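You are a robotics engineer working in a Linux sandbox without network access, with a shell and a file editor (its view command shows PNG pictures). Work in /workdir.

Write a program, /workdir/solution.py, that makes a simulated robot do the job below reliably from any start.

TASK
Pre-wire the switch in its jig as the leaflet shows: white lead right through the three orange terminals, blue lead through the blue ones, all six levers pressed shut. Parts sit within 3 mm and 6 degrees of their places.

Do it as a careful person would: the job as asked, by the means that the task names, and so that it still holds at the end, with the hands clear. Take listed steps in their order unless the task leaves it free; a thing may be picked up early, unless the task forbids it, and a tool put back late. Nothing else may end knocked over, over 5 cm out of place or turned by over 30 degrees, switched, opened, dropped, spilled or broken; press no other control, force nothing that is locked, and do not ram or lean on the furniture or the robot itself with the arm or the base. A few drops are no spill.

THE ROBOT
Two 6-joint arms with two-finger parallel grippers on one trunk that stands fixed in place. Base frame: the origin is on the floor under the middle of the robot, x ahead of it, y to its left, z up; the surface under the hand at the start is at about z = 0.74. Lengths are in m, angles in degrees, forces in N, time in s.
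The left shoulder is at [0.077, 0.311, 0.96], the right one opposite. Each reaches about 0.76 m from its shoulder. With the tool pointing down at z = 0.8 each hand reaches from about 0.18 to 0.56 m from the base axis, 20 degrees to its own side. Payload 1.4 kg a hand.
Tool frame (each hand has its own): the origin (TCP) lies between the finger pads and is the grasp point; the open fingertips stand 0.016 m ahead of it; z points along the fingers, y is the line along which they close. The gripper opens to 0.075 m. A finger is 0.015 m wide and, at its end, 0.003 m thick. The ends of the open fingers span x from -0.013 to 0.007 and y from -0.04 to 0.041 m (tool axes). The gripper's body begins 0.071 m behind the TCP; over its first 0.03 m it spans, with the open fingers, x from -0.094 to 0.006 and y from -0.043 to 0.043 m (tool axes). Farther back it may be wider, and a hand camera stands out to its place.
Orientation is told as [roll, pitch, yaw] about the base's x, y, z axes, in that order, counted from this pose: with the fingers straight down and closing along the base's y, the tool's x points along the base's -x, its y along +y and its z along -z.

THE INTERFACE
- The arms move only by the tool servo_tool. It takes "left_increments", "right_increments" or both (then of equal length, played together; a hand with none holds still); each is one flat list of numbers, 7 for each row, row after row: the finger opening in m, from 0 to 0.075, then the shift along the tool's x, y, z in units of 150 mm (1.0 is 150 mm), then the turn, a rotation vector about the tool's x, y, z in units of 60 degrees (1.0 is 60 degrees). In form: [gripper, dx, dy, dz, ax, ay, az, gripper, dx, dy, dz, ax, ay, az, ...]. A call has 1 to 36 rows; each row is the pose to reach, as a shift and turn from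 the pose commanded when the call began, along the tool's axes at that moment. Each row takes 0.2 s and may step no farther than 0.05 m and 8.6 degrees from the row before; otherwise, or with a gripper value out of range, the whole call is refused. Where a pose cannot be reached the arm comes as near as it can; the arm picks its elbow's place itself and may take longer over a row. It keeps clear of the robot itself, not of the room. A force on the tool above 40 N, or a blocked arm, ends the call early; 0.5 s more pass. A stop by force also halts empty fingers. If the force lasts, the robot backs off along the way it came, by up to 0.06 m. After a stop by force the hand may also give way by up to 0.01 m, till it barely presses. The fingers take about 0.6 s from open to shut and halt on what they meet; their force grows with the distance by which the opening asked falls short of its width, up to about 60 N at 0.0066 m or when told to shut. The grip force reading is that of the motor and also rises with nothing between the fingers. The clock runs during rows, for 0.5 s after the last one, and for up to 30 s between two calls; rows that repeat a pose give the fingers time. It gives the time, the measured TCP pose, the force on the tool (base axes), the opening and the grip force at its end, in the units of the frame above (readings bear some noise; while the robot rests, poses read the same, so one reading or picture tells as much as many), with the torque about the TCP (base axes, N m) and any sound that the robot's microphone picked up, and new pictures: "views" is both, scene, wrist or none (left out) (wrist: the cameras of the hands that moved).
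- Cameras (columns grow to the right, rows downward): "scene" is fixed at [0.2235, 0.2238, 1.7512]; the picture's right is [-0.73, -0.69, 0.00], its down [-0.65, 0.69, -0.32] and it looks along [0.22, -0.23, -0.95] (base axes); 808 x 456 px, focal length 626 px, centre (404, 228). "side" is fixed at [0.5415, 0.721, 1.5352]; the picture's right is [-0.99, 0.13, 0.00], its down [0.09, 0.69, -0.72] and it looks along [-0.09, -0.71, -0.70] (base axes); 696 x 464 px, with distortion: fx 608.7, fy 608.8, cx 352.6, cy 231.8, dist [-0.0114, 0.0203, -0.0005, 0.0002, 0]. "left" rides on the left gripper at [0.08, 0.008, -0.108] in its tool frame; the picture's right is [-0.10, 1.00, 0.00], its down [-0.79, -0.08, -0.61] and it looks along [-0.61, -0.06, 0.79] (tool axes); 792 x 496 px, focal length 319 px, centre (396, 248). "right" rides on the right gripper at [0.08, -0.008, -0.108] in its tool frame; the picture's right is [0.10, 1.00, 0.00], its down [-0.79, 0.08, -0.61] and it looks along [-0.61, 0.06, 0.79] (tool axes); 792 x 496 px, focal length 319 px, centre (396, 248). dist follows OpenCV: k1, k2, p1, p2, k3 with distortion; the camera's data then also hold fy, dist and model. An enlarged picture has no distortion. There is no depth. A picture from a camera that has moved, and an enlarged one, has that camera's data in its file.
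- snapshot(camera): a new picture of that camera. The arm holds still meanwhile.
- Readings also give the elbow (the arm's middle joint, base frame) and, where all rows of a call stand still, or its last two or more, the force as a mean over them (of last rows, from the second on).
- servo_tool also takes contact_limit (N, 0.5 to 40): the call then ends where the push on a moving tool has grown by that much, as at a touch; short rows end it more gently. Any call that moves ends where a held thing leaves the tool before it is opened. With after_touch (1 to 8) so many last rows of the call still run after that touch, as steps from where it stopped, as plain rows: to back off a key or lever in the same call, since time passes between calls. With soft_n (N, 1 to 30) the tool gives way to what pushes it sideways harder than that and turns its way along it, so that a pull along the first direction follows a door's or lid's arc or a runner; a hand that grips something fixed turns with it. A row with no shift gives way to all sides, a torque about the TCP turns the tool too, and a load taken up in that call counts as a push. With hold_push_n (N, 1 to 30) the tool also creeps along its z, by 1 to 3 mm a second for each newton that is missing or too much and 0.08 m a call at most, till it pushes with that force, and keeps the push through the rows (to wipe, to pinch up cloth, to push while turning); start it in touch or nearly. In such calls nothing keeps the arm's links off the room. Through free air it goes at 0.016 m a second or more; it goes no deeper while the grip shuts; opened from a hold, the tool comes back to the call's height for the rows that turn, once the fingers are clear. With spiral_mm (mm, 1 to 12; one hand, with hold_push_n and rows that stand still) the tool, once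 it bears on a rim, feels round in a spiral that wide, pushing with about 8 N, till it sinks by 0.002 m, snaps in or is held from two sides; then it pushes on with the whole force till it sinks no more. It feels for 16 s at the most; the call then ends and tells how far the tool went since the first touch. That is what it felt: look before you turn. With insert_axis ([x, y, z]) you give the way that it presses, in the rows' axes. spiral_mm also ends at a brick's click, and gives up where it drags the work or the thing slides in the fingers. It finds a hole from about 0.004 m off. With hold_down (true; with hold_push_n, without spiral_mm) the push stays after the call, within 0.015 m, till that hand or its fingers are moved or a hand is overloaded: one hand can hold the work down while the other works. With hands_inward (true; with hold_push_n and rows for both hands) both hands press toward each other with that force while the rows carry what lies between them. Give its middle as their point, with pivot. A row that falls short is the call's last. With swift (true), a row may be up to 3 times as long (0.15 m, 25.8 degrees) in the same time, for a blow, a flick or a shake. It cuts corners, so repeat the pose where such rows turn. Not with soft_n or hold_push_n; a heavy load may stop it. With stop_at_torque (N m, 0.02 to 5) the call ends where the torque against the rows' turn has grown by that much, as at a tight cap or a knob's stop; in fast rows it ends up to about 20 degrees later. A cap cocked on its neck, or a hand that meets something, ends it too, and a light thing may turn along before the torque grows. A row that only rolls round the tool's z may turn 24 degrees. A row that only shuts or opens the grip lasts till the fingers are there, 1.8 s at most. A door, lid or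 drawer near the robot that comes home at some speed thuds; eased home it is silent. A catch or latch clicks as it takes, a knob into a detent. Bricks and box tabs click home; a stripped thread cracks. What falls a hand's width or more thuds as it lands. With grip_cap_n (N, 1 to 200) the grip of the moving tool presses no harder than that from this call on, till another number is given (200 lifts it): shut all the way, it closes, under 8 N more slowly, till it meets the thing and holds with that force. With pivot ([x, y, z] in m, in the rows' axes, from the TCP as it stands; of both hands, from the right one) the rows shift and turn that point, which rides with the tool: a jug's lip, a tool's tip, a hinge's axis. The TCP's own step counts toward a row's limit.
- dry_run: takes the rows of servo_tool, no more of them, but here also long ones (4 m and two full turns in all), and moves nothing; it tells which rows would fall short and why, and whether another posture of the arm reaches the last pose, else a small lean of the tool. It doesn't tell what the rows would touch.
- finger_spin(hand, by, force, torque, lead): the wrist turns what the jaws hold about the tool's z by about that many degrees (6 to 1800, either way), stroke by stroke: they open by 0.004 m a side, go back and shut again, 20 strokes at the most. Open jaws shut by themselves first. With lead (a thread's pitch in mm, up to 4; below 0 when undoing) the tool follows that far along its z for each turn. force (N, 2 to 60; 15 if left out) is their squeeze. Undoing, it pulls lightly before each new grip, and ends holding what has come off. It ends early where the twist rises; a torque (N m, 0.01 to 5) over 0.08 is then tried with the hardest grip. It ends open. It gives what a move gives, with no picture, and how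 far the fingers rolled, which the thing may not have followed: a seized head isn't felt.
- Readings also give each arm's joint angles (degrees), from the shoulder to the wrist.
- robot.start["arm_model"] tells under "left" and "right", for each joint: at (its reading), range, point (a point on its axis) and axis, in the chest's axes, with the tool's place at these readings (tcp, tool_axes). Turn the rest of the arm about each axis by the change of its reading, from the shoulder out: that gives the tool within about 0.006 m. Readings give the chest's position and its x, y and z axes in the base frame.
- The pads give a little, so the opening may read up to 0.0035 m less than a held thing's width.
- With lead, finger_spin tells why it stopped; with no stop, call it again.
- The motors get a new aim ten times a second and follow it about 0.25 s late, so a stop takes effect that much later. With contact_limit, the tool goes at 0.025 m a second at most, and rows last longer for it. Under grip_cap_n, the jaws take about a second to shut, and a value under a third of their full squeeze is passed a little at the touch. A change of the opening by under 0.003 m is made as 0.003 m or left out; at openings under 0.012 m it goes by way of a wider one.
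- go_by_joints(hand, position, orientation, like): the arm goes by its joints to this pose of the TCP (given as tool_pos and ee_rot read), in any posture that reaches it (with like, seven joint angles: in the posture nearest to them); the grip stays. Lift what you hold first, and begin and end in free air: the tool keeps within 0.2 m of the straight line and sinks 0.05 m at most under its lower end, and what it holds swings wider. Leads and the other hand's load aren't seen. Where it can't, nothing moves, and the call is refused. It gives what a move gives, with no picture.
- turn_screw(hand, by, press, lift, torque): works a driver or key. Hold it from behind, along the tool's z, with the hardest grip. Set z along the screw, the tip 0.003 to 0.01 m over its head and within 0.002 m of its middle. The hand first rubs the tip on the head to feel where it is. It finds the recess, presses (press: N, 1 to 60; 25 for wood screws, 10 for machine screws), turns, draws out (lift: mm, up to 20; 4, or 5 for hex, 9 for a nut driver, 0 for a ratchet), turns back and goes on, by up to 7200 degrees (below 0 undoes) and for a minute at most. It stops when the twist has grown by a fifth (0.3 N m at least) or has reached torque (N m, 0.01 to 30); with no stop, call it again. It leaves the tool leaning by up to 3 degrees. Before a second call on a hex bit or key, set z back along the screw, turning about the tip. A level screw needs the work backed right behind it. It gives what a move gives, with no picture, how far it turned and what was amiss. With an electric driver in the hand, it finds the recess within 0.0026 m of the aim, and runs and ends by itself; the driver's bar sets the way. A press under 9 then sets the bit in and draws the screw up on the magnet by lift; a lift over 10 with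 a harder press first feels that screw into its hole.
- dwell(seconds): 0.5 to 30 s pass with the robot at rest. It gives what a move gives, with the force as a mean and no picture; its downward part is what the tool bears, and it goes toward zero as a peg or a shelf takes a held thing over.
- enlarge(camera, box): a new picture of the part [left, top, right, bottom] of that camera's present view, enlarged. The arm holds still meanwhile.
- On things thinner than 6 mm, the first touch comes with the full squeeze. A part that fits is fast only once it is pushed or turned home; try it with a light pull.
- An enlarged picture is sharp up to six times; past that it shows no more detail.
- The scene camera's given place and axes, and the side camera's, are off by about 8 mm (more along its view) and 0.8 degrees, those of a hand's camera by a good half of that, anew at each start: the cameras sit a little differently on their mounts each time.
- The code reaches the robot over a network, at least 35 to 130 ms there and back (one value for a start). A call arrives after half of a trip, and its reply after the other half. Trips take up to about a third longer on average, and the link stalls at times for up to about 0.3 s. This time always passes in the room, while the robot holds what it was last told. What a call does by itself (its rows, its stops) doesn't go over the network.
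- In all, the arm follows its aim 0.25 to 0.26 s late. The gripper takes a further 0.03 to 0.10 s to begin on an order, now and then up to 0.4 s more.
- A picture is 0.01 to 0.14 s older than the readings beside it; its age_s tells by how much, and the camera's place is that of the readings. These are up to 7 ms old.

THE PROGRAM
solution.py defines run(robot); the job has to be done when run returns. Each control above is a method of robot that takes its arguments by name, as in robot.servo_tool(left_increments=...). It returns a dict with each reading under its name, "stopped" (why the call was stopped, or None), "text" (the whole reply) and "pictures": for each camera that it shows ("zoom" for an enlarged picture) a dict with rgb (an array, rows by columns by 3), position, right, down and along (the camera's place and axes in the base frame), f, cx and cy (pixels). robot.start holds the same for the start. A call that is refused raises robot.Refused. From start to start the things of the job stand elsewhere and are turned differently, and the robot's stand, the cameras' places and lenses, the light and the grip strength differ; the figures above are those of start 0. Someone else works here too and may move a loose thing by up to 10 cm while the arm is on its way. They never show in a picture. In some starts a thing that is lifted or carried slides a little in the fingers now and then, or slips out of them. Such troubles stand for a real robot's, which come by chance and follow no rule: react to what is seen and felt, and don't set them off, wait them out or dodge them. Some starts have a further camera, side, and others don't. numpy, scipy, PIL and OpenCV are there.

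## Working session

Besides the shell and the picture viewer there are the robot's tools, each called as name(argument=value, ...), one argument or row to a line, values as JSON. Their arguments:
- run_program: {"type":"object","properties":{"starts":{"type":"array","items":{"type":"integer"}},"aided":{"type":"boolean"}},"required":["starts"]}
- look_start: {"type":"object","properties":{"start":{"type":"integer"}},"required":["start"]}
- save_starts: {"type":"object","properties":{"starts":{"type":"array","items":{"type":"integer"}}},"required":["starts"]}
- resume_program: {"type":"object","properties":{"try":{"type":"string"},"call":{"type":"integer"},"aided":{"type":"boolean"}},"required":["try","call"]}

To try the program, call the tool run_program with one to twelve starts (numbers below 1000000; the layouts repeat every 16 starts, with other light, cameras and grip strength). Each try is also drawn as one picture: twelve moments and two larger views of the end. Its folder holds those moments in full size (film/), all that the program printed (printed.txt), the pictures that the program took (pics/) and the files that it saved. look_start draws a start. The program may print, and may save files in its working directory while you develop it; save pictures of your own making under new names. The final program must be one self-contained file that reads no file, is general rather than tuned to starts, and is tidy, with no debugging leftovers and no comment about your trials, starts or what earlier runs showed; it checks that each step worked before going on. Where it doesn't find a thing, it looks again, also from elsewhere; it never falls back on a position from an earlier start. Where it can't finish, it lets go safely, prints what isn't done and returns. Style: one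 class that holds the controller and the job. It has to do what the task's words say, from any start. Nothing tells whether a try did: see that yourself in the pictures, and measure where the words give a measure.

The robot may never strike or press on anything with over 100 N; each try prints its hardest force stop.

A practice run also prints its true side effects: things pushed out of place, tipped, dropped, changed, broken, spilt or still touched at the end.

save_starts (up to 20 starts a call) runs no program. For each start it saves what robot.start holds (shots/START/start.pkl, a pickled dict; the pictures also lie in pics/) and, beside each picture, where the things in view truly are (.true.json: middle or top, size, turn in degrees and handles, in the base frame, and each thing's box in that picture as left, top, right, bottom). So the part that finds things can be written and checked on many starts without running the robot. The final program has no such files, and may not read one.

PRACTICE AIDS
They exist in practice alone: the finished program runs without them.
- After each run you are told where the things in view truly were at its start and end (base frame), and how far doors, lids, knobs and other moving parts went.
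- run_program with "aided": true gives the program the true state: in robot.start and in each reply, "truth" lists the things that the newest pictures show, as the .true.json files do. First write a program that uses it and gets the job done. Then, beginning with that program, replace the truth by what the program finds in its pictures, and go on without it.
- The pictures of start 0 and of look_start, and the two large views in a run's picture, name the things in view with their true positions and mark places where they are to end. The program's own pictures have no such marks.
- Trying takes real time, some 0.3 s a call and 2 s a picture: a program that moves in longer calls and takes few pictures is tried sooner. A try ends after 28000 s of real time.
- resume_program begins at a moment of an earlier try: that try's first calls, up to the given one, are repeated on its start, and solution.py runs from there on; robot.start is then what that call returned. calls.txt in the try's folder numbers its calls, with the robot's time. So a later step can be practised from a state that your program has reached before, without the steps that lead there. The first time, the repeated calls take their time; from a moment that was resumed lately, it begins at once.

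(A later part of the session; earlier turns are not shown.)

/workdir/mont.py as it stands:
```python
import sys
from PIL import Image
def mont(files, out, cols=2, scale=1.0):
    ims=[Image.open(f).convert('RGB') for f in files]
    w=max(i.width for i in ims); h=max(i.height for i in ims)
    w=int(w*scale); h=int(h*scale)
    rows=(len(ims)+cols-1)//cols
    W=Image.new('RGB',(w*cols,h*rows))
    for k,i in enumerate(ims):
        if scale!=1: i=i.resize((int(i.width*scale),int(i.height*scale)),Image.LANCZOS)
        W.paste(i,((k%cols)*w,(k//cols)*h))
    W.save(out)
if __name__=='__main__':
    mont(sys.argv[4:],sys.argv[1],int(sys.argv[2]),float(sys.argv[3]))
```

run_program(
  starts=[105,106,107,109,110,111],
  aided=true,
)

```text
start 105: the program ran to its end; ended at 1462 s after 727 calls; force stops 0; side effects: none; picture: runs/036_start105/film.png
truly, at the start (base frame, m): lever-terminal switch middle [0.502, 0.3, 0.754], turned 178.0 degrees; white bridge lead middle [0.452, -0.09, 0.765], turned -90.0 degrees; blue bridge lead middle [0.408, -0.09, 0.765], turned -90.0 degrees; grey bell push module middle [0.42, 0.49, 0.757], turned -90.0 degrees; white socket module middle [0.42, 0.435, 0.757], turned -90.0 degrees; cream switch module middle [0.42, 0.38, 0.757], turned -90.0 degrees; red pigtail middle [0.511, 0.484, 0.788], turned -90.0 degrees; brown pigtail middle [0.512, 0.452, 0.788], turned -90.0 degrees; white pigtail middle [0.512, 0.418, 0.788], turned -90.0 degrees; first blue terminal lever middle [0.482, 0.31, 0.776], turned to 60.0 degrees (shut 0.0, open 60.0); blue pigtail middle [0.547, 0.483, 0.788], turned -90.0 degrees; green pigtail middle [0.547, 0.45, 0.788], turned -90.0 degrees; first orange terminal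 lever middle [0.482, 0.291, 0.776], turned to 60.0 degrees (shut 0.0, open 60.0); black pigtail middle [0.548, 0.418, 0.788], turned -90.0 degrees; second blue terminal lever middle [0.502, 0.309, 0.776], turned to 60.0 degrees (shut 0.0, open 60.0); yellow pigtail middle [0.548, 0.386, 0.788], turned -90.0 degrees
truly, at the end (base frame, m): lever-terminal switch middle [0.476, 0.099, 0.772], turned -90.0 degrees; white bridge lead middle [0.487, 0.068, 0.781], turned -89.0 degrees; blue bridge lead middle [0.337, 0.046, 0.742], turned 136.0 degrees; white socket module middle [0.42, 0.435, 0.757], turned -90.0 degrees; grey bell push module middle [0.42, 0.49, 0.757], turned -90.0 degrees; cream switch module middle [0.42, 0.38, 0.757], turned -90.0 degrees; brown pigtail middle [0.512, 0.452, 0.788], turned -90.0 degrees; red pigtail middle [0.511, 0.484, 0.788], turned -90.0 degrees; white pigtail middle [0.512, 0.418, 0.788], turned -90.0 degrees; green pigtail middle [0.547, 0.45, 0.788], turned -90.0 degrees; blue pigtail middle [0.547, 0.483, 0.788], turned -90.0 degrees; black pigtail middle [0.548, 0.418, 0.788], turned -90.0 degrees; yellow pigtail middle [0.548, 0.386, 0.788], turned -90.0 degrees; third blue terminal lever middle [0.466, 0.119, 0.794], turned to 60.0 degrees (shut 0.0, open 60.0); third orange terminal lever middle [0.489, 0.119, 0.787], turned to -0.0 degrees (shut 0.0, open 60.0); second blue terminal lever middle [0.466, 0.099, 0.794], turned to 60.0 degrees (shut 0.0, open 60.0)
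truly, parts that move: first blue terminal lever turns from 0 (shut) to 60 (open) degrees: 60 at the start, 60 to 60 on the way, 60 at the end; first orange terminal lever turns from 0 (shut) to 60 (open) degrees: 60 at the start, 0 to 60 on the way, -0 at the end; second blue terminal lever turns from 0 (shut) to 60 (open) degrees: 60 at the start, 60 to 60 on the way, 60 at the end; second orange terminal lever turns from 0 (shut) to 60 (open) degrees: 60 at the start, 0 to 60 on the way, -0 at the end; third orange terminal lever turns from 0 (shut) to 60 (open) degrees: 60 at the start, 0 to 60 on the way, -0 at the end; third blue terminal lever turns from 0 (shut) to 60 (open) degrees: 60 at the start, 60 to 60 on the way, 60 at the end
Mishap: staged
Mishap: staged
Mishap: stopped in row 5 (right hand): the held thing left the tool; the commanded pose is now the measured one
Mishap: the fingers got no hold of the blue
Mishap: the fingers got no hold of the blue
Mishap: the fingers got no hold of the blue
Mishap: stopped in row 5 (left hand): the held thing left the tool; the commanded pose is now the measured one
Mishap: the fingers got no hold of the blue
Mishap: the fingers got no hold of the blue
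Mishap: the fingers got no hold of the blue
Mishap: the fingers got no hold of the blue
Mishap: the fingers got no hold of the blue
Mishap: the fingers got no hold of the blue
Mishap: the fingers got no hold of the blue
Mishap: the blue lead cannot be seen in the hand
Mishap: the fingers got no hold of the blue
Not done: thread the blue lead
Not done: shut the levers on the blue lead

start 106: the program ran to its end; ended at 934 s after 538 calls; force stops 0; side effects: none; picture: runs/036_start106/film.png
truly, at the start (base frame, m): lever-terminal switch middle [0.56, 0.191, 0.754], turned -117.0 degrees; white bridge lead middle [0.452, -0.19, 0.765], turned -90.0 degrees; blue bridge lead middle [0.408, -0.19, 0.765], turned -90.0 degrees; grey bell push module middle [0.42, 0.39, 0.757], turned -90.0 degrees; white socket module middle [0.42, 0.335, 0.757], turned -90.0 degrees; red pigtail middle [0.511, 0.384, 0.788], turned -90.0 degrees; cream switch module middle [0.42, 0.28, 0.757], turned -90.0 degrees; brown pigtail middle [0.512, 0.352, 0.788], turned -90.0 degrees; white pigtail middle [0.512, 0.318, 0.788], turned -90.0 degrees; blue pigtail middle [0.547, 0.383, 0.788], turned -90.0 degrees; green pigtail middle [0.547, 0.35, 0.788], turned -90.0 degrees; black pigtail middle [0.548, 0.318, 0.788], turned -90.0 degrees; yellow pigtail middle [0.548, 0.286, 0.788], turned -90.0 degrees; triple switch leaflet middle [0.676, -0.122, 0.873], turned -87.0 degrees; white face plate middle [0.44, 0.705, 0.757], turned -90.0 degrees; third blue terminal lever middle [0.56, 0.213, 0.776], turned to 60.0 degrees (shut 0.0, open 60.0)
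truly, at the end (base frame, m): lever-terminal switch middle [0.476, 0.0, 0.772], turned -90.0 degrees; white bridge lead middle [0.487, -0.031, 0.78], turned -89.0 degrees; blue bridge lead middle [0.408, -0.19, 0.765], turned -90.0 degrees; grey bell push module middle [0.42, 0.39, 0.757], turned -90.0 degrees; white socket module middle [0.42, 0.335, 0.757], turned -90.0 degrees; cream switch module middle [0.42, 0.28, 0.757], turned -90.0 degrees; red pigtail middle [0.511, 0.384, 0.788], turned -90.0 degrees; brown pigtail middle [0.512, 0.352, 0.788], turned -90.0 degrees; white pigtail middle [0.512, 0.318, 0.788], turned -90.0 degrees; blue pigtail middle [0.547, 0.383, 0.788], turned -90.0 degrees; green pigtail middle [0.547, 0.35, 0.788], turned -90.0 degrees; black pigtail middle [0.548, 0.318, 0.788], turned -90.0 degrees; white face plate middle [0.44, 0.705, 0.757], turned -90.0 degrees; first blue terminal lever middle [0.466, -0.02, 0.794], turned to 60.0 degrees (shut 0.0, open 60.0); yellow pigtail middle [0.548, 0.286, 0.788], turned -90.0 degrees; first orange terminal lever middle [0.485, -0.02, 0.794], turned to 59.9 degrees (shut 0.0, open 60.0)
truly, parts that move: third blue terminal lever turns from 0 (shut) to 60 (open) degrees: 60 at the start, 59.9 to 60 on the way, 60 at the end; second blue terminal lever turns from 0 (shut) to 60 (open) degrees: 60 at the start, 60 to 60 on the way, 60 at the end; first blue terminal lever turns from 0 (shut) to 60 (open) degrees: 60 at the start, 60 to 60 on the way, 60 at the end; first orange terminal lever turns from 0 (shut) to 60 (open) degrees: 60 at the start, 59.8 to 60 on the way, 59.9 at the end; second orange terminal lever turns from 0 (shut) to 60 (open) degrees: 60 at the start, 60 to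 60 on the way, 60 at the end; third orange terminal lever turns from 0 (shut) to 60 (open) degrees: 60 at the start, 59.7 to 60 on the way, 60 at the end
Mishap: staged
Mishap: staged
Mishap: the switch is not where it was
Mishap: the white lead is not where it was
Mishap: the white lead is not where it was
Mishap: the switch is not where it was
Mishap: the white lead is not where it was
Mishap: the switch is not where it was
Mishap: the switch is not where it was
Mishap: the switch is not where it was
Mishap: the white lead is not where it was
Mishap: the white lead is not where it was
Mishap: the switch is not where it was
Mishap: the white lead is not where it was
Mishap: the switch is not where it was
Mishap: the white lead is not where it was
Mishap: the white lead is not where it was
Mishap: the white lead is not where it was
Mishap: the switch is not where it was
Mishap: the white lead is not where it was
Mishap: the white lead is not where it was
Not done: shut the levers on the white lead
Not done: thread the blue lead
Not done: shut the levers on the blue lead

start 107: the program ran to its end; ended at 934 s after 539 calls; force stops 0; side effects: none; picture: runs/036_start107/film.png
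truly, at the start (base frame, m): lever-terminal switch middle [0.395, 0.198, 0.754], turned 13.0 degrees; white bridge lead middle [0.452, -0.19, 0.765], turned -90.0 degrees; blue bridge lead middle [0.408, -0.19, 0.765], turned -90.0 degrees; third blue terminal lever middle [0.378, 0.184, 0.776], turned to 60.0 degrees (shut 0.0, open 60.0); third orange terminal lever middle [0.374, 0.203, 0.776], turned to 60.0 degrees (shut 0.0, open 60.0); second blue terminal lever middle [0.397, 0.188, 0.776], turned to 60.0 degrees (shut 0.0, open 60.0); second orange terminal lever middle [0.393, 0.207, 0.776], turned to 60.0 degrees (shut 0.0, open 60.0); first blue terminal lever middle [0.416, 0.193, 0.776], turned to 60.0 degrees (shut 0.0, open 60.0); first orange terminal lever middle [0.412, 0.211, 0.776], turned to 60.0 degrees (shut 0.0, open 60.0); cream switch module middle [0.42, 0.28, 0.757], turned -90.0 degrees; white socket module middle [0.42, 0.335, 0.757], turned -90.0 degrees; white pigtail middle [0.512, 0.318, 0.788], turned -90.0 degrees; yellow pigtail middle [0.548, 0.286, 0.788], turned -90.0 degrees; brown pigtail middle [0.512, 0.352, 0.788], turned -90.0 degrees; black pigtail middle [0.548, 0.318, 0.788], turned -90.0 degrees; grey bell push module middle [0.42, 0.39, 0.757], turned -90.0 degrees
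truly, at the end (base frame, m): lever-terminal switch middle [0.474, 0.001, 0.772], turned -90.0 degrees; white bridge lead middle [0.485, -0.03, 0.78], turned -91.0 degrees; blue bridge lead middle [0.408, -0.19, 0.765], turned -90.0 degrees; grey bell push module middle [0.42, 0.39, 0.757], turned -90.0 degrees; white socket module middle [0.42, 0.335, 0.757], turned -90.0 degrees; cream switch module middle [0.42, 0.28, 0.757], turned -90.0 degrees; red pigtail middle [0.511, 0.384, 0.788], turned -90.0 degrees; brown pigtail middle [0.512, 0.352, 0.788], turned -90.0 degrees; white pigtail middle [0.512, 0.318, 0.788], turned -90.0 degrees; blue pigtail middle [0.547, 0.383, 0.788], turned -90.0 degrees; green pigtail middle [0.547, 0.35, 0.788], turned -90.0 degrees; black pigtail middle [0.548, 0.318, 0.788], turned -90.0 degrees; white face plate middle [0.44, 0.705, 0.757], turned -90.0 degrees; first blue terminal lever middle [0.465, -0.019, 0.794], turned to 60.0 degrees (shut 0.0, open 60.0); yellow pigtail middle [0.548, 0.286, 0.788], turned -90.0 degrees; first orange terminal lever middle [0.484, -0.019, 0.794], turned to 59.9 degrees (shut 0.0, open 60.0)
truly, parts that move: third blue terminal lever turns from 0 (shut) to 60 (open) degrees: 60 at the start, 60 to 60 on the way, 60 at the end; third orange terminal lever turns from 0 (shut) to 60 (open) degrees: 60 at the start, 60 to 60 on the way, 60 at the end; second blue terminal lever turns from 0 (shut) to 60 (open) degrees: 60 at the start, 60 to 60 on the way, 60 at the end; second orange terminal lever turns from 0 (shut) to 60 (open) degrees: 60 at the start, 60 to 60 on the way, 60 at the end; first blue terminal lever turns from 0 (shut) to 60 (open) degrees: 60 at the start, 60 to 60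 on the way, 60 at the end; first orange terminal lever turns from 0 (shut) to 60 (open) degrees: 60 at the start, 59.5 to 60 on the way, 59.9 at the end
Mishap: staged
Mishap: staged
Mishap: the white lead is not where it was
Mishap: the switch is not where it was
Mishap: the white lead is not where it was
Mishap: the white lead is not where it was
Mishap: the white lead is not where it was
Mishap: the switch is not where it was
Mishap: the white lead is not where it was
Mishap: the white lead is not where it was
Mishap: the white lead is not where it was
Mishap: the white lead is not where it was
Mishap: the white lead is not where it was
Mishap: the white lead is not where it was
Mishap: the white lead is not where it was
Mishap: the white lead is not where it was
Mishap: the white lead is not where it was
Mishap: the white lead is not where it was
Mishap: the white lead is not where it was
Mishap: the white lead is not where it was
Mishap: the white lead is not where it was
Mishap: the white lead is not where it was
Mishap: the switch is not where it was
Not done: shut the levers on the white lead
Not done: thread the blue lead
Not done: shut the levers on the blue lead

start 109: the program ran to its end; ended at 809 s after 502 calls; force stops 0; side effects: none; picture: runs/036_start109/film.png
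truly, at the start (base frame, m): lever-terminal switch middle [0.453, 0.077, 0.754], turned -141.0 degrees; white bridge lead middle [0.502, -0.24, 0.765], turned -90.0 degrees; blue bridge lead middle [0.458, -0.24, 0.765], turned -90.0 degrees; grey bell push module middle [0.47, 0.34, 0.757], turned -90.0 degrees; white socket module middle [0.47, 0.285, 0.757], turned -90.0 degrees; cream switch module middle [0.47, 0.23, 0.757], turned -90.0 degrees; red pigtail middle [0.561, 0.334, 0.788], turned -90.0 degrees; brown pigtail middle [0.562, 0.302, 0.788], turned -90.0 degrees; white pigtail middle [0.562, 0.268, 0.788], turned -90.0 degrees; blue pigtail middle [0.597, 0.333, 0.788], turned -90.0 degrees; green pigtail middle [0.597, 0.3, 0.788], turned -90.0 degrees; white face plate middle [0.49, 0.655, 0.757], turned -90.0 degrees; black pigtail middle [0.598, 0.268, 0.788], turned -90.0 degrees; yellow pigtail middle [0.598, 0.236, 0.788], turned -90.0 degrees; first orange terminal lever middle [0.443, 0.057, 0.776], turned to 60.0 degrees (shut 0.0, open 60.0); third blue terminal lever middle [0.462, 0.097, 0.776], turned to 60.0 degrees (shut 0.0, open 60.0)
truly, at the end (base frame, m): lever-terminal switch middle [0.525, -0.05, 0.772], turned -89.0 degrees; white bridge lead middle [0.537, -0.08, 0.78], turned -90.0 degrees; blue bridge lead middle [0.458, -0.24, 0.765], turned -90.0 degrees; grey bell push module middle [0.47, 0.34, 0.757], turned -90.0 degrees; white socket module middle [0.47, 0.285, 0.757], turned -90.0 degrees; first blue terminal lever middle [0.516, -0.07, 0.794], turned to 60.0 degrees (shut 0.0, open 60.0); cream switch module middle [0.47, 0.23, 0.757], turned -90.0 degrees; white face plate middle [0.49, 0.655, 0.757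], turned -90.0 degrees; red pigtail middle [0.561, 0.334, 0.788], turned -90.0 degrees; second blue terminal lever middle [0.516, -0.05, 0.794], turned to 60.0 degrees (shut 0.0, open 60.0); first orange terminal lever middle [0.535, -0.069, 0.794], turned to 60.0 degrees (shut 0.0, open 60.0); brown pigtail middle [0.562, 0.302, 0.788], turned -90.0 degrees; third blue terminal lever middle [0.515, -0.031, 0.794], turned to 60.0 degrees (shut 0.0, open 60.0); second orange terminal lever middle [0.534, -0.05, 0.794], turned to 60.0 degrees (shut 0.0, open 60.0); white pigtail middle [0.562, 0.268, 0.788], turned -90.0 degrees; third orange terminal lever middle [0.534, -0.03, 0.794], turned to 60.0 degrees (shut 0.0, open 60.0)
truly, parts that move: first orange terminal lever turns from 0 (shut) to 60 (open) degrees: 60 at the start, 59.8 to 60 on the way, 60 at the end; third blue terminal lever turns from 0 (shut) to 60 (open) degrees: 60 at the start, 60 to 60 on the way, 60 at the end; first blue terminal lever turns from 0 (shut) to 60 (open) degrees: 60 at the start, 60 to 60 on the way, 60 at the end; second orange terminal lever turns from 0 (shut) to 60 (open) degrees: 60 at the start, 60 to 60 on the way, 60 at the end; second blue terminal lever turns from 0 (shut) to 60 (open) degrees: 60 at the start, 60 to 60 on the way, 60 at the end; third orange terminal lever turns from 0 (shut) to 60 (open) degrees: 60 at the start, 60 to 60 on the way, 60 at the end
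Mishap: stopped in row 6 (right hand): the held thing left the tool; the commanded pose is now the measured one
Mishap: staged
Mishap: staged
Mishap: the white lead is not where it was
Mishap: the white lead is not where it was
Mishap: the white lead is not where it was
Mishap: the white lead is not where it was
Mishap: the white lead is not where it was
Mishap: the white lead is not where it was
Mishap: the white lead is not where it was
Mishap: the white lead is not where it was
Mishap: the white lead is not where it was
Mishap: the white lead is not where it was
Mishap: the white lead is not where it was
Mishap: the white lead is not where it was
Mishap: the white lead is not where it was
Mishap: the white lead is not where it was
Mishap: the white lead is not where it was
Mishap: the white lead is not where it was
Mishap: the white lead is not where it was
Mishap: the white lead is not where it was
Mishap: the white lead is not where it was
Not done: shut the levers on the white lead
Not done: thread the blue lead
Not done: shut the levers on the blue lead

start 110: the program ran to its end; ended at 859 s after 494 calls; force stops 0; side effects: none; picture: runs/036_start110/film.png
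truly, at the start (base frame, m): lever-terminal switch middle [0.451, 0.183, 0.754], turned 111.0 degrees; white bridge lead middle [0.452, -0.19, 0.765], turned -90.0 degrees; blue bridge lead middle [0.408, -0.19, 0.765], turned -90.0 degrees; grey bell push module middle [0.42, 0.39, 0.757], turned -90.0 degrees; white socket module middle [0.42, 0.335, 0.757], turned -90.0 degrees; cream switch module middle [0.42, 0.28, 0.757], turned -90.0 degrees; red pigtail middle [0.511, 0.384, 0.788], turned -90.0 degrees; brown pigtail middle [0.512, 0.352, 0.788], turned -90.0 degrees; white pigtail middle [0.512, 0.318, 0.788], turned -90.0 degrees; blue pigtail middle [0.547, 0.383, 0.788], turned -90.0 degrees; green pigtail middle [0.547, 0.35, 0.788], turned -90.0 degrees; first orange terminal lever middle [0.435, 0.197, 0.776], turned to 60.0 degrees (shut 0.0, open 60.0); black pigtail middle [0.548, 0.318, 0.788], turned -90.0 degrees; first blue terminal lever middle [0.453, 0.204, 0.776], turned to 60.0 degrees (shut 0.0, open 60.0); yellow pigtail middle [0.548, 0.286, 0.788], turned -90.0 degrees; second orange terminal lever middle [0.442, 0.179, 0.776], turned to 60.0 degrees (shut 0.0, open 60.0)
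truly, at the end (base frame, m): lever-terminal switch middle [0.474, 0.001, 0.772], turned -90.0 degrees; white bridge lead middle [0.485, -0.03, 0.781], turned -91.0 degrees; blue bridge lead middle [0.463, -0.03, 0.781], turned -91.0 degrees; grey bell push module middle [0.42, 0.39, 0.757], turned -90.0 degrees; white socket module middle [0.42, 0.335, 0.757], turned -90.0 degrees; cream switch module middle [0.42, 0.28, 0.757], turned -90.0 degrees; red pigtail middle [0.511, 0.384, 0.788], turned -90.0 degrees; brown pigtail middle [0.512, 0.352, 0.788], turned -90.0 degrees; white pigtail middle [0.512, 0.318, 0.788], turned -90.0 degrees; blue pigtail middle [0.547, 0.383, 0.788], turned -90.0 degrees; green pigtail middle [0.547, 0.35, 0.788], turned -90.0 degrees; black pigtail middle [0.548, 0.318, 0.788], turned -90.0 degrees; first blue terminal lever middle [0.461, -0.019, 0.787], turned to 0.0 degrees (shut 0.0, open 60.0); white face plate middle [0.44, 0.705, 0.757], turned -90.0 degrees; yellow pigtail middle [0.548, 0.286, 0.788], turned -90.0 degrees; first orange terminal lever middle [0.488, -0.019, 0.787], turned to -0.0 degrees (shut 0.0, open 60.0)
truly, parts that move: first orange terminal lever turns from 0 (shut) to 60 (open) degrees: 60 at the start, 0 to 60 on the way, -0 at the end; first blue terminal lever turns from 0 (shut) to 60 (open) degrees: 60 at the start, 0 to 60 on the way, 0 at the end; second orange terminal lever turns from 0 (shut) to 60 (open) degrees: 60 at the start, 0 to 60 on the way, -0 at the end; third orange terminal lever turns from 0 (shut) to 60 (open) degrees: 60 at the start, 0 to 60 on the way, 0 at the end; third blue terminal lever turns from 0 (shut) to 60 (open) degrees: 60 at the start, 0 to 60 on the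 way, 0.3 at the end; second blue terminal lever turns from 0 (shut) to 60 (open) degrees: 60 at the start, 0 to 60 on the way, 0 at the end
Mishap: staged
Mishap: the white lead is not where it was
Mishap: the white lead is not where it was
Mishap: the white lead is not where it was
Mishap: the white lead is not where it was
Mishap: the white lead is not where it was
Mishap: the white lead is not where it was
Mishap: the white lead is not where it was
Mishap: the white lead is not where it was
Mishap: staged

start 111: the program ran to its end; ended at 924 s after 546 calls; force stops 0; side effects: none; picture: runs/036_start111/film.png
truly, at the start (base frame, m): lever-terminal switch middle [0.505, 0.173, 0.754], turned -124.0 degrees; white bridge lead middle [0.502, -0.19, 0.765], turned -90.0 degrees; blue bridge lead middle [0.458, -0.19, 0.765], turned -90.0 degrees; grey bell push module middle [0.47, 0.39, 0.757], turned -90.0 degrees; white socket module middle [0.47, 0.335, 0.757], turned -90.0 degrees; cream switch module middle [0.47, 0.28, 0.757], turned -90.0 degrees; red pigtail middle [0.561, 0.384, 0.788], turned -90.0 degrees; brown pigtail middle [0.562, 0.352, 0.788], turned -90.0 degrees; white pigtail middle [0.562, 0.318, 0.788], turned -90.0 degrees; blue pigtail middle [0.597, 0.383, 0.788], turned -90.0 degrees; green pigtail middle [0.597, 0.35, 0.788], turned -90.0 degrees; third blue terminal lever middle [0.509, 0.195, 0.776], turned to 60.0 degrees (shut 0.0, open 60.0); black pigtail middle [0.598, 0.318, 0.788], turned -90.0 degrees; second blue terminal lever middle [0.498, 0.179, 0.776], turned to 60.0 degrees (shut 0.0, open 60.0); first blue terminal lever middle [0.487, 0.163, 0.776], turned to 60.0 degrees (shut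 0.0, open 60.0); yellow pigtail middle [0.598, 0.286, 0.788], turned -90.0 degrees
truly, at the end (base frame, m): lever-terminal switch middle [0.525, 0.0, 0.772], turned -90.0 degrees; white bridge lead middle [0.536, -0.03, 0.78], turned -90.0 degrees; blue bridge lead middle [0.458, -0.19, 0.765], turned -90.0 degrees; grey bell push module middle [0.47, 0.39, 0.757], turned -90.0 degrees; white socket module middle [0.47, 0.335, 0.757], turned -90.0 degrees; cream switch module middle [0.47, 0.28, 0.757], turned -90.0 degrees; red pigtail middle [0.561, 0.384, 0.788], turned -90.0 degrees; brown pigtail middle [0.562, 0.352, 0.788], turned -90.0 degrees; white pigtail middle [0.562, 0.318, 0.788], turned -90.0 degrees; blue pigtail middle [0.597, 0.383, 0.788], turned -90.0 degrees; first blue terminal lever middle [0.516, -0.019, 0.794], turned to 60.0 degrees (shut 0.0, open 60.0); white face plate middle [0.49, 0.705, 0.757], turned -90.0 degrees; green pigtail middle [0.597, 0.35, 0.788], turned -90.0 degrees; first orange terminal lever middle [0.535, -0.019, 0.794], turned to 60.0 degrees (shut 0.0, open 60.0); second blue terminal lever middle [0.516, 0.0, 0.794], turned to 60.0 degrees (shut 0.0, open 60.0); black pigtail middle [0.598, 0.318, 0.788], turned -90.0 degrees
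truly, parts that move: third blue terminal lever turns from 0 (shut) to 60 (open) degrees: 60 at the start, 60 to 60 on the way, 60 at the end; second blue terminal lever turns from 0 (shut) to 60 (open) degrees: 60 at the start, 60 to 60 on the way, 60 at the end; first blue terminal lever turns from 0 (shut) to 60 (open) degrees: 60 at the start, 60 to 60 on the way, 60 at the end; first orange terminal lever turns from 0 (shut) to 60 (open) degrees: 60 at the start, 59.9 to 60 on the way, 60 at the end; second orange terminal lever turns from 0 (shut) to 60 (open) degrees: 60 at the start, 60 to 60 on the way, 60 at the end; third orange terminal lever turns from 0 (shut) to 60 (open) degrees: 60 at the start, 60 to 60 on the way, 60 at the end
Mishap: staged
Mishap: staged
Mishap: stopped in row 6 (right hand): the held thing left the tool; the commanded pose is now the measured one
Mishap: the white lead is not where it was
Mishap: the white lead is not where it was
Mishap: the white lead is not where it was
Mishap: the white lead is not where it was
Mishap: the white lead is not where it was
Mishap: the white lead is not where it was
Mishap: the white lead is not where it was
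Mishap: the white lead is not where it was
Mishap: the switch is not where it was
Mishap: the white lead is not where it was
Mishap: the white lead is not where it was
Mishap: the white lead is not where it was
Mishap: the switch is not where it was
Mishap: the white lead is not where it was
Mishap: the switch is not where it was
Mishap: the white lead is not where it was
Mishap: the white lead is not where it was
Mishap: the white lead is not where it was
Mishap: the white lead is not where it was
Not done: shut the levers on the white lead
Not done: thread the blue lead
Not done: shut the levers on the blue lead
```

```bash
cd /workdir && r=runs/036_start111; grep -a -B5 -m2 "MISHAP the white lead is not" $r/dbg.txt | cut -c1-170;  grep -a -B3 -m1 "MISHAP the switch is not" $r/dbg.txt | cut -c1-170; echo; awk '/held thing left/{f=1} f{print; n++} n>60{exit}' runs/036_start105/dbg.txt | grep -av "LEVERS\|scene camera switch\|scene camera white\|REPLY" | cut -c1-170 | head -48
```

```text
 348.7 v90 left camera switch OK share 0.53 n 194 inn [ 0.05 -0.5   0.14  0.03 -0.07  0.04] sig [0.34 1.18 0.58 0.24 0.22 0.31] chi 0.6
 357.9 v91 left camera jig OK share 0.74 n 235 inn [ 0.93 -0.98  0.14  0.12 -0.03 -0.06] sig [1.46 1.5  1.55 0.25 0.26 0.28] chi 1.1
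 357.9 v91 left camera switch OK share 0.52 n 207 inn [ 0.27 -0.16  0.06 -0.07  0.01  0.19] sig [1.04 1.42 0.46 0.3  0.28 1.04] chi 0.4
 357.9 LEVERS WRONG left camera [0, 60, 60, 60, 60, 60] [60.0, 60.0, 60.0, 60.0, 60.0, 60.0]
 357.9 v91 left camera white FAIL share 0.05 n 6 inn [-0.08  0.    0.08  0.01 -0.12  0.  ] sig [1.23 1.09 0.76 0.33 0.65 0.64] chi 0.3
 357.9 MISHAP the white lead is not where it was
--
 379.7 v97 left camera switch OK share 0.56 n 204 inn [ 0.14  0.01  0.02  0.05 -0.    0.01] sig [0.33 1.12 0.48 0.24 0.21 0.3 ] chi 0.5
 384.4 v98 left camera jig OK share 0.70 n 225 inn [ 0.63 -0.45  0.17  0.06 -0.05  0.02] sig [1.12 1.28 1.2  0.21 0.22 0.25] chi 0.8
 384.4 v98 left camera switch OK share 0.55 n 209 inn [ 0.13 -0.26  0.19 -0.01  0.05  0.23] sig [1.04 1.4  0.41 0.3  0.27 1.04] chi 0.6
 384.4 LEVERS WRONG left camera [0, 60, 60, 60, 60, 60] [60.0, 60.0, 60.0, 60.0, 60.0, 60.0]
 384.4 v98 left camera white FAIL share 0.30 n 37 inn [ 0.11 -0.1   0.11  0.01 -0.07 -0.04] sig [1.22 1.09 0.65 0.35 0.52 0.64] chi 0.3
 384.4 MISHAP the white lead is not where it was
 602.0 v146 left camera switch OK share 0.49 n 199 inn [ 0.06 -0.23  0.13  0.09  0.1  -0.01] sig [0.33 1.1  0.46 0.23 0.21 0.28] chi 0.7
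 610.6 v147 left camera jig OK share 0.71 n 224 inn [ 0.59 -0.32  0.04  0.02 -0.04 -0.01] sig [1.45 1.45 1.52 0.24 0.26 0.27] chi 0.5
 610.6 v147 left camera switch FAIL share 0.47 n 175 inn [ 0.35  0.66  0.15 -0.14  0.34  0.21] sig [1.04 1.41 0.42 0.3  0.27 1.04] chi 1.6
 610.6 MISHAP the switch is not where it was

 399.3 MISHAP stopped in row 5 (right hand): the held thing left the tool; the commanded pose is now the measured one
 399.3 STEP take_stock 
 410.9 FIND blue [0.45 0.06 0.78]
 410.9 v100 scene camera blue OK share 0.65 n 130 inn [ 3.7  -1.86 -6.29  0.   -0.58  0.3 ] sig [36.7  33.47 53.93  0.19 10.   10.01] chi 0.2
 417.0 v101 right camera blue FAIL share 0.26 n 42 inn [ -3.26  -2.49 -10.83   0.08   2.01  -0.48] sig [10.34  9.47 20.02  0.55  9.57  2.62] chi 0.6
 427.6 v102 left camera blue FAIL share 0.20 n 42 inn [-3.37 -1.82 -9.02  0.01  3.11 -0.86] sig [10.43  9.59 20.18  0.48  9.57  2.62] chi 0.6
 438.2 v103 right camera blue FAIL share 0.19 n 41 inn [-2.47 -0.74 -9.4   0.21  4.66 -1.1 ] sig [10.63  8.01 20.91  0.71  9.58  2.65] chi 0.8
 448.9 v104 left camera blue FAIL share 0.11 n 24 inn [-3.29 -1.46 -7.55  0.09 -1.35  0.31] sig [10.91  9.25 20.85  0.68  9.58  2.66] chi 0.4
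 454.9 v105 scene camera blue OK share 0.66 n 134 inn [ 3.11 -1.62 -6.17  0.   -0.58  0.35] sig [36.69 33.45 53.93  0.19 10.   10.01] chi 0.2
 460.3 v106 right camera blue FAIL share 0.23 n 43 inn [ -3.64  -1.31 -10.48   0.18   1.92  -0.42] sig [11.3  10.07 20.38  0.79  9.59  2.68] chi 0.6
 470.7 v107 left camera blue FAIL share 0.19 n 42 inn [-2.09 -1.09 -8.61  0.12  3.11 -0.89] sig [11.73 10.57 20.78  0.79  9.59  2.7 ] chi 0.6
 481.4 v108 right camera blue OK share 0.52 n 118 inn [32.61 17.08 41.11  0.12  5.22 -1.72] sig [11.48  8.82 21.24  0.93  9.59  2.71] chi 3.4
 481.4 SLIDE blue 53.5 flip
 481.4 v108 right camera blue OK share 0.98 n 113 inn [-0.22 -0.73  1.11 -0.05  0.06  0.13] sig [4.79 5.26 8.59 0.66 2.42 1.66] chi 0.4
 492.0 v109 left camera blue OK share 0.90 n 161 inn [-8.48 -5.09 -3.48 -0.71 -3.64 -4.83] sig [ 8.3   8.08 10.58  0.96  2.58  1.33] chi 4.5
 498.0 TELL blue [449.25  45.42 793.51] yaw -98.6 truth ([0.465, 0.056, 0.78], -89.0, 43) in switch: est [ 51.68 -13.94  35.09] true [45. -9. 22.]
 498.0 STEP thread ('blue',)
 498.0 ROUTE blue left detour 6.3 took 1.4
 506.0 v111 left camera blue OK share 0.78 n 124 inn [-6.67  6.57 -4.74  0.21  2.65  9.33] sig [6.2  6.1  9.55 0.8  2.38 4.57] chi 2.4
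 508.9 v112 left camera blue OK share 0.58 n 94 inn [ 0.56 -0.67 -1.13  0.17  0.27  0.04] sig [1.98 1.03 7.38 0.73 2.06 0.31] chi 0.7
 514.8 MISHAP the fingers got no hold of the blue
 514.8 STEP take_stock 
 522.4 FIND blue [0.45 0.05 0.79]
 522.4 v116 scene camera blue OK share 0.65 n 135 inn [ 2.   -1.64 -5.62  0.   -0.56  0.27] sig [36.69 33.38 53.93  0.19 10.   10.01] chi 0.2
 528.8 v117 right camera blue FAIL share 0.11 n 25 inn [-1.71 -0.17 -0.48  0.01 -1.36  0.31] sig [11.07  9.44 20.19  0.7   9.58  2.68] chi 0.2
 539.3 v118 left camera blue FAIL share 0.10 n 23 inn [-0.51 -0.62 -0.59 -0.02 -0.82  0.23] sig [11.69 10.38 20.72  0.78  9.61  2.75] chi 0.1
 549.9 v119 right camera blue OK share 0.50 n 126 inn [22.33 11.16 39.91 -0.26  0.73  1.38] sig [11.22  8.09 21.11  0.83  9.59  2.72] chi 2.7
 549.9 SLIDE blue 59.5 flip
 549.9 v119 right camera blue OK share 0.97 n 120 inn [-0.4  -0.12  0.08 -0.03 -0.2  -0.04] sig [4.18 5.44 8.45 0.69 2.46 1.73] chi 0.3
 560.2 v120 left camera blue OK share 0.61 n 150 inn [-4.58  0.55 -5.24 -0.33 -1.67 -0.58] sig [ 7.59  8.06 10.36  0.93  2.66  1.47] chi 1.0
 566.4 TELL blue [451.81  39.97 792.16] yaw -92.5 truth ([0.465, 0.056, 0.78], -89.0, 43) in switch: est [ 56.53 -11.87  33.76] true [45. -9. 22.]
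 566.4 STEP thread ('blue',)
 566.4 ROUTE blue right final 2.1 took 0.0
 572.2 v122 right camera blue OK share 0.77 n 134 inn [ 7.97  6.48  7.7   0.25 -0.1   1.15] sig [7.1  5.66 9.69 0.7  1.48 4.13] chi 2.0
 574.8 v123 right camera blue OK share 0.64 n 126 inn [-1.51 -1.99 -0.08  0.34 -0.16  0.26] sig [5.2  2.14 7.74 0.62 1.39 0.5 ] chi 2.2
 580.2 MISHAP the fingers got no hold of the blue
 580.2 STEP take_stock 
 586.7 FIND blue [0.46 0.04 0.8 ]
 586.7 v127 scene camera blue OK share 0.67 n 112 inn [ 2.44 -0.93 -2.03  0.   -0.36 -0.15] sig [36.21 33.34 53.92  0.19 10.   10.01] chi 0.1
 586.7 SLIDE blue 62.5 flip
 586.7 v127 scene camera blue OK share 0.72 n 92 inn [-2.4  -1.32  3.12 -0.   -0.23  0.7 ] sig [19.78 14.74 54.56  0.19  9.62  2.78] chi 1.0
 593.7 v128 left camera blue OK share 0.58 n 139 inn [ 2.98 -8.56 32.11  0.39  2.73  4.45] sig [ 8.89 10.13 22.12  0.69  4.41  1.55] chi 5.1
 604.2 v129 right camera blue OK share 0.75 n 151 inn [ 2.53  4.85 -5.77 -0.07  0.59 -0.16] sig [5.05 9.17 8.57 0.74 2.8  3.95] chi 1.1
 609.2 TELL blue [454.44  49.89 785.51] yaw -86.4 truth ([0.465, 0.056, 0.78], -89.0, 43) in switch: est [47.24 -9.07 27.13] true [45. -9. 22.]
 609.2 STEP thread ('blue',)
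 609.2 ROUTE blue right final 2.4 took 0.0
 615.2 v131 right camera blue OK share 0.51 n 122 inn [ 4.57  1.89 10.75  0.33 -0.82 -2.66] sig [7.1  7.   9.61 0.69 2.46 5.21] chi 1.5
 615.2 SLIDE blue 4.5 
```

```bash
cd /workdir && r=runs/036_start111; q=runs/036_start105; python3 mont.py /tmp/m.jpg 2 0.85 $r/v090.jpg $r/v091.jpg $q/v100.jpg $q/v101.jpg $q/v109.jpg $q/v112.jpg
```

```text
(no output)
```

View /tmp/m.jpg

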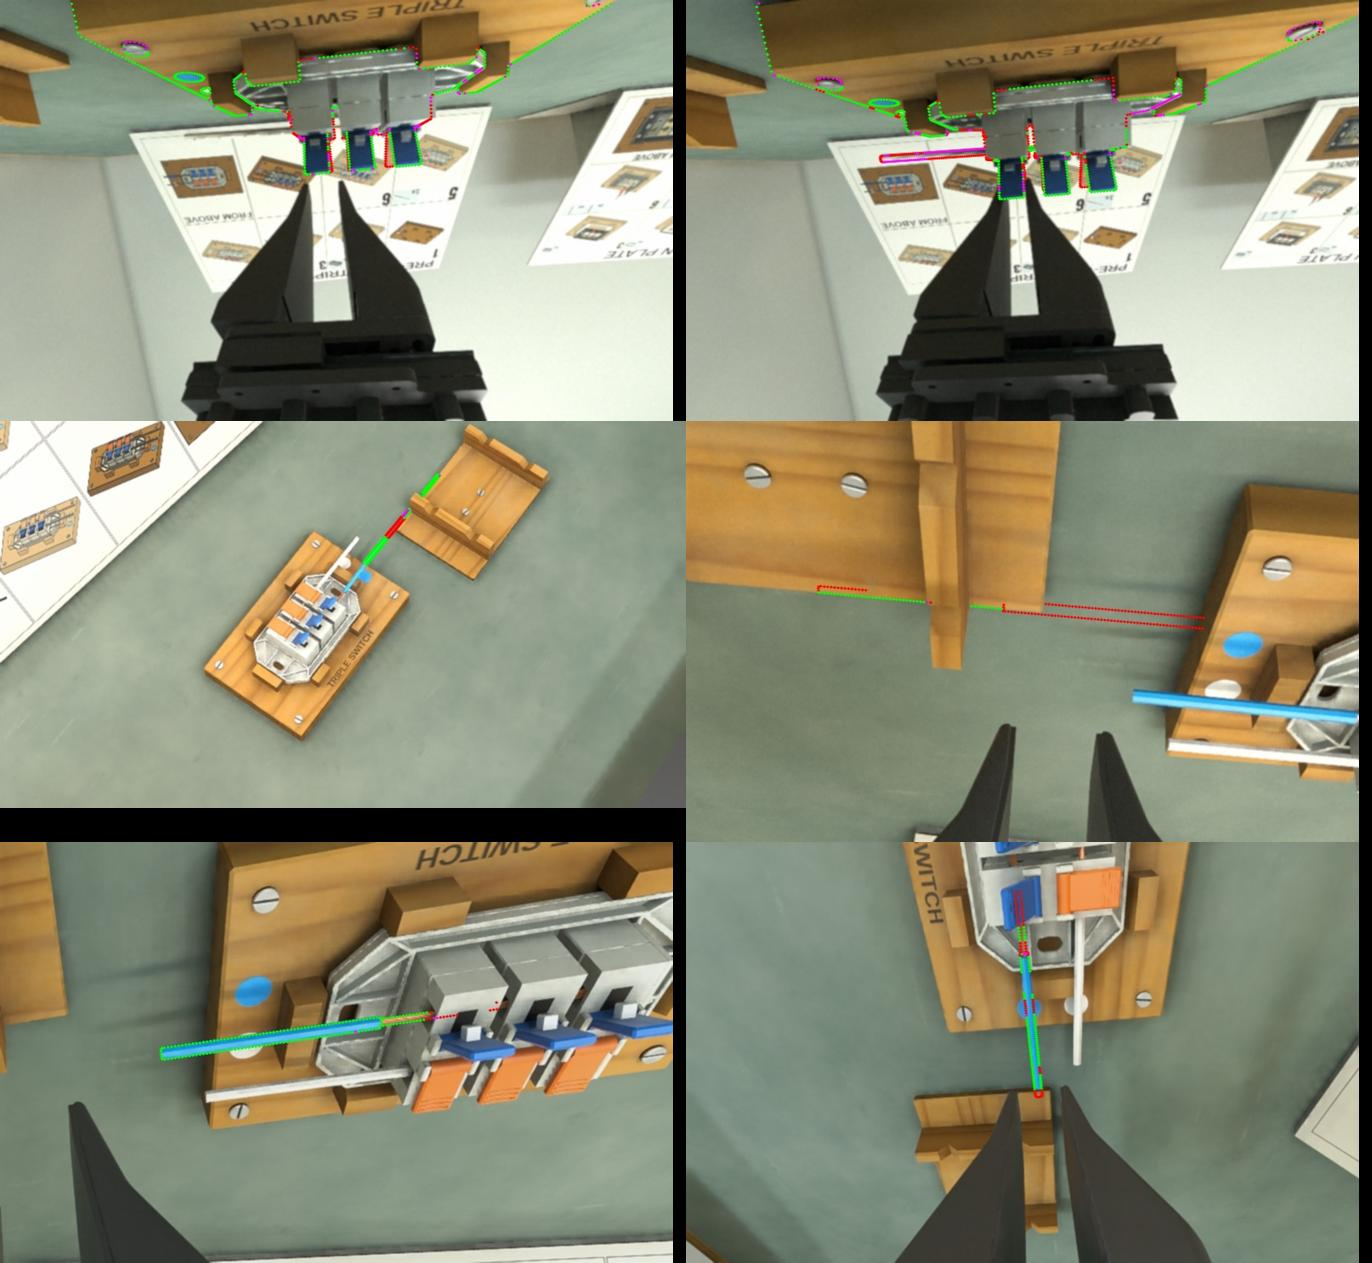

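```bash
cd /workdir && awk '$1>615' runs/036_start105/dbg.txt | grep -a "TELL\|MISHAP\|ROUTE\|SLIDE\|TIP" | sed 's/in switch.*//' | cut -c1-130 | head -60; awk '$1>380 && $1<400' runs/036_start105/dbg.txt | grep -a "TIP\|FEED\|MISHAP" | cut -c1-150
```

```text
 615.2 SLIDE blue 4.5 
 624.0 MISHAP the fingers got no hold of the blue
 630.5 SLIDE blue 5.5 
 657.8 SLIDE blue 54.0 flip
 674.1 TELL blue [455.64  44.57 787.09] yaw -98.1 truth ([0.465, 0.056, 0.78], -89.0, 43) 
 674.1 ROUTE blue left detour 9.3 took 1.8
 729.6 TELL switch [360.82  74.8  754.54] yaw -133.8 truth ([0.373, 0.078, 0.754], -133.0, 0)
 729.6 ROUTE switch left final 0.0 took 0.0
 753.4 MISHAP stopped in row 5 (left hand): the held thing left the tool; the commanded pose is now the measured one
 781.1 TELL switch [362.22  64.55 752.93] yaw -134.5 truth ([0.375, 0.069, 0.754], -134.0, 0)
 803.5 TELL blue [314.83  32.94 761.89] yaw -127.8 truth ([0.329, 0.039, 0.761], -135.0, 40) 
 803.5 ROUTE switch left final 0.0 took 0.0
 849.0 SLIDE blue 13.5 
 856.1 SLIDE blue 54.0 flip
 872.3 TELL blue [451.93  40.37 776.85] yaw -99.6 truth ([0.464, 0.047, 0.779], -91.0, 39) 
 872.3 ROUTE blue right final 4.6 took 0.1
 886.3 MISHAP the fingers got no hold of the blue
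 892.6 SLIDE blue 15.5 
 898.5 SLIDE blue 54.0 flip
 914.7 TELL blue [453.59  39.84 777.51] yaw -100.9 truth ([0.464, 0.047, 0.779], -91.0, 39) 
 914.7 ROUTE blue right final 6.9 took 2.0
 930.1 MISHAP the fingers got no hold of the blue
 942.3 SLIDE blue 57.0 flip
 958.9 TELL blue [447.94  41.63 779.38] yaw -89.9 truth ([0.464, 0.047, 0.779], -91.0, 39) 
 958.9 ROUTE blue right final 4.1 took 0.0
 972.5 MISHAP the fingers got no hold of the blue
 979.3 SLIDE blue 12.0 
 995.4 SLIDE blue 57.5 flip
1010.4 TELL blue [446.96  43.21 783.25] yaw -90.7 truth ([0.464, 0.047, 0.779], -91.0, 39) 
1010.4 ROUTE blue right final 6.1 took 1.8
1018.0 SLIDE blue 4.5 
1026.3 MISHAP the fingers got no hold of the blue
1032.8 SLIDE blue 53.0 flip
1054.6 TELL blue [447.41  42.88 781.76] yaw -86.2 truth ([0.464, 0.047, 0.779], -91.0, 39) 
1054.6 ROUTE blue right final 8.1 took 1.9
1062.5 SLIDE blue 4.0 
1065.0 SLIDE blue 5.5 
1070.7 MISHAP the fingers got no hold of the blue
1077.2 SLIDE blue 14.5 
1093.6 SLIDE blue 54.0 flip
1108.7 TELL blue [451.33  41.71 779.63] yaw -93.9 truth ([0.464, 0.047, 0.779], -91.0, 39) 
1108.7 ROUTE blue right final 8.4 took 1.9
1124.3 MISHAP the fingers got no hold of the blue
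1130.8 SLIDE blue 14.5 
1137.2 SLIDE blue 56.5 flip
1153.5 TELL blue [448.23  41.24 779.17] yaw -90.6 truth ([0.464, 0.047, 0.779], -91.0, 39) 
1153.5 ROUTE blue right final 10.1 took 0.0
1167.2 MISHAP the fingers got no hold of the blue
1174.3 SLIDE blue 17.0 
1190.7 SLIDE blue 54.0 flip
1205.7 TELL blue [451.09  40.84 777.67] yaw -94.1 truth ([0.464, 0.047, 0.779], -91.0, 39) 
1205.7 ROUTE blue left detour 9.9 took 1.9
1236.4 SLIDE blue 7.5 
1262.5 TELL switch [361.29  73.1  751.85] yaw -131.9 truth ([0.376, 0.081, 0.754], -131.0, 0)
1262.5 SLIDE blue -7.0 
1262.5 ROUTE switch left final 0.0 took 0.0
1304.3 SLIDE blue 69.5 flip
1327.8 TELL blue [449.57  40.36 779.8 ] yaw -84.7 truth ([0.466, 0.05, 0.78], -88.0, 41) 
1327.8 ROUTE blue right final 10.4 took 1.9
1357.1 TIP [-28.18   3.71  23.75] 
 382.2 TIP [-4.95 -1.79 -3.07] in switch: est [ 90.34 -12.96  19.81] true [ 91. -12.  20.]
 386.9 TIP [-3.7  -0.24 -1.8 ] in switch: est [ 89.1  -11.29  20.82] true [ 89. -11.  21.]
 391.6 TIP [-2.53  0.15  0.84] in switch: est [ 87.93 -10.93  23.34] true [ 88. -10.  23.]
 394.1 TIP [12.03  0.67  0.55] in switch: est [ 73.37 -10.13  23.14] true [ 74. -11.  23.]
 396.7 TIP [30.3  -0.48  0.16] in switch: est [ 55.09 -11.25  22.89] true [ 55. -12.  23.]
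 399.3 MISHAP stopped in row 5 (right hand): the held thing left the tool; the commanded pose is now the measured one
```

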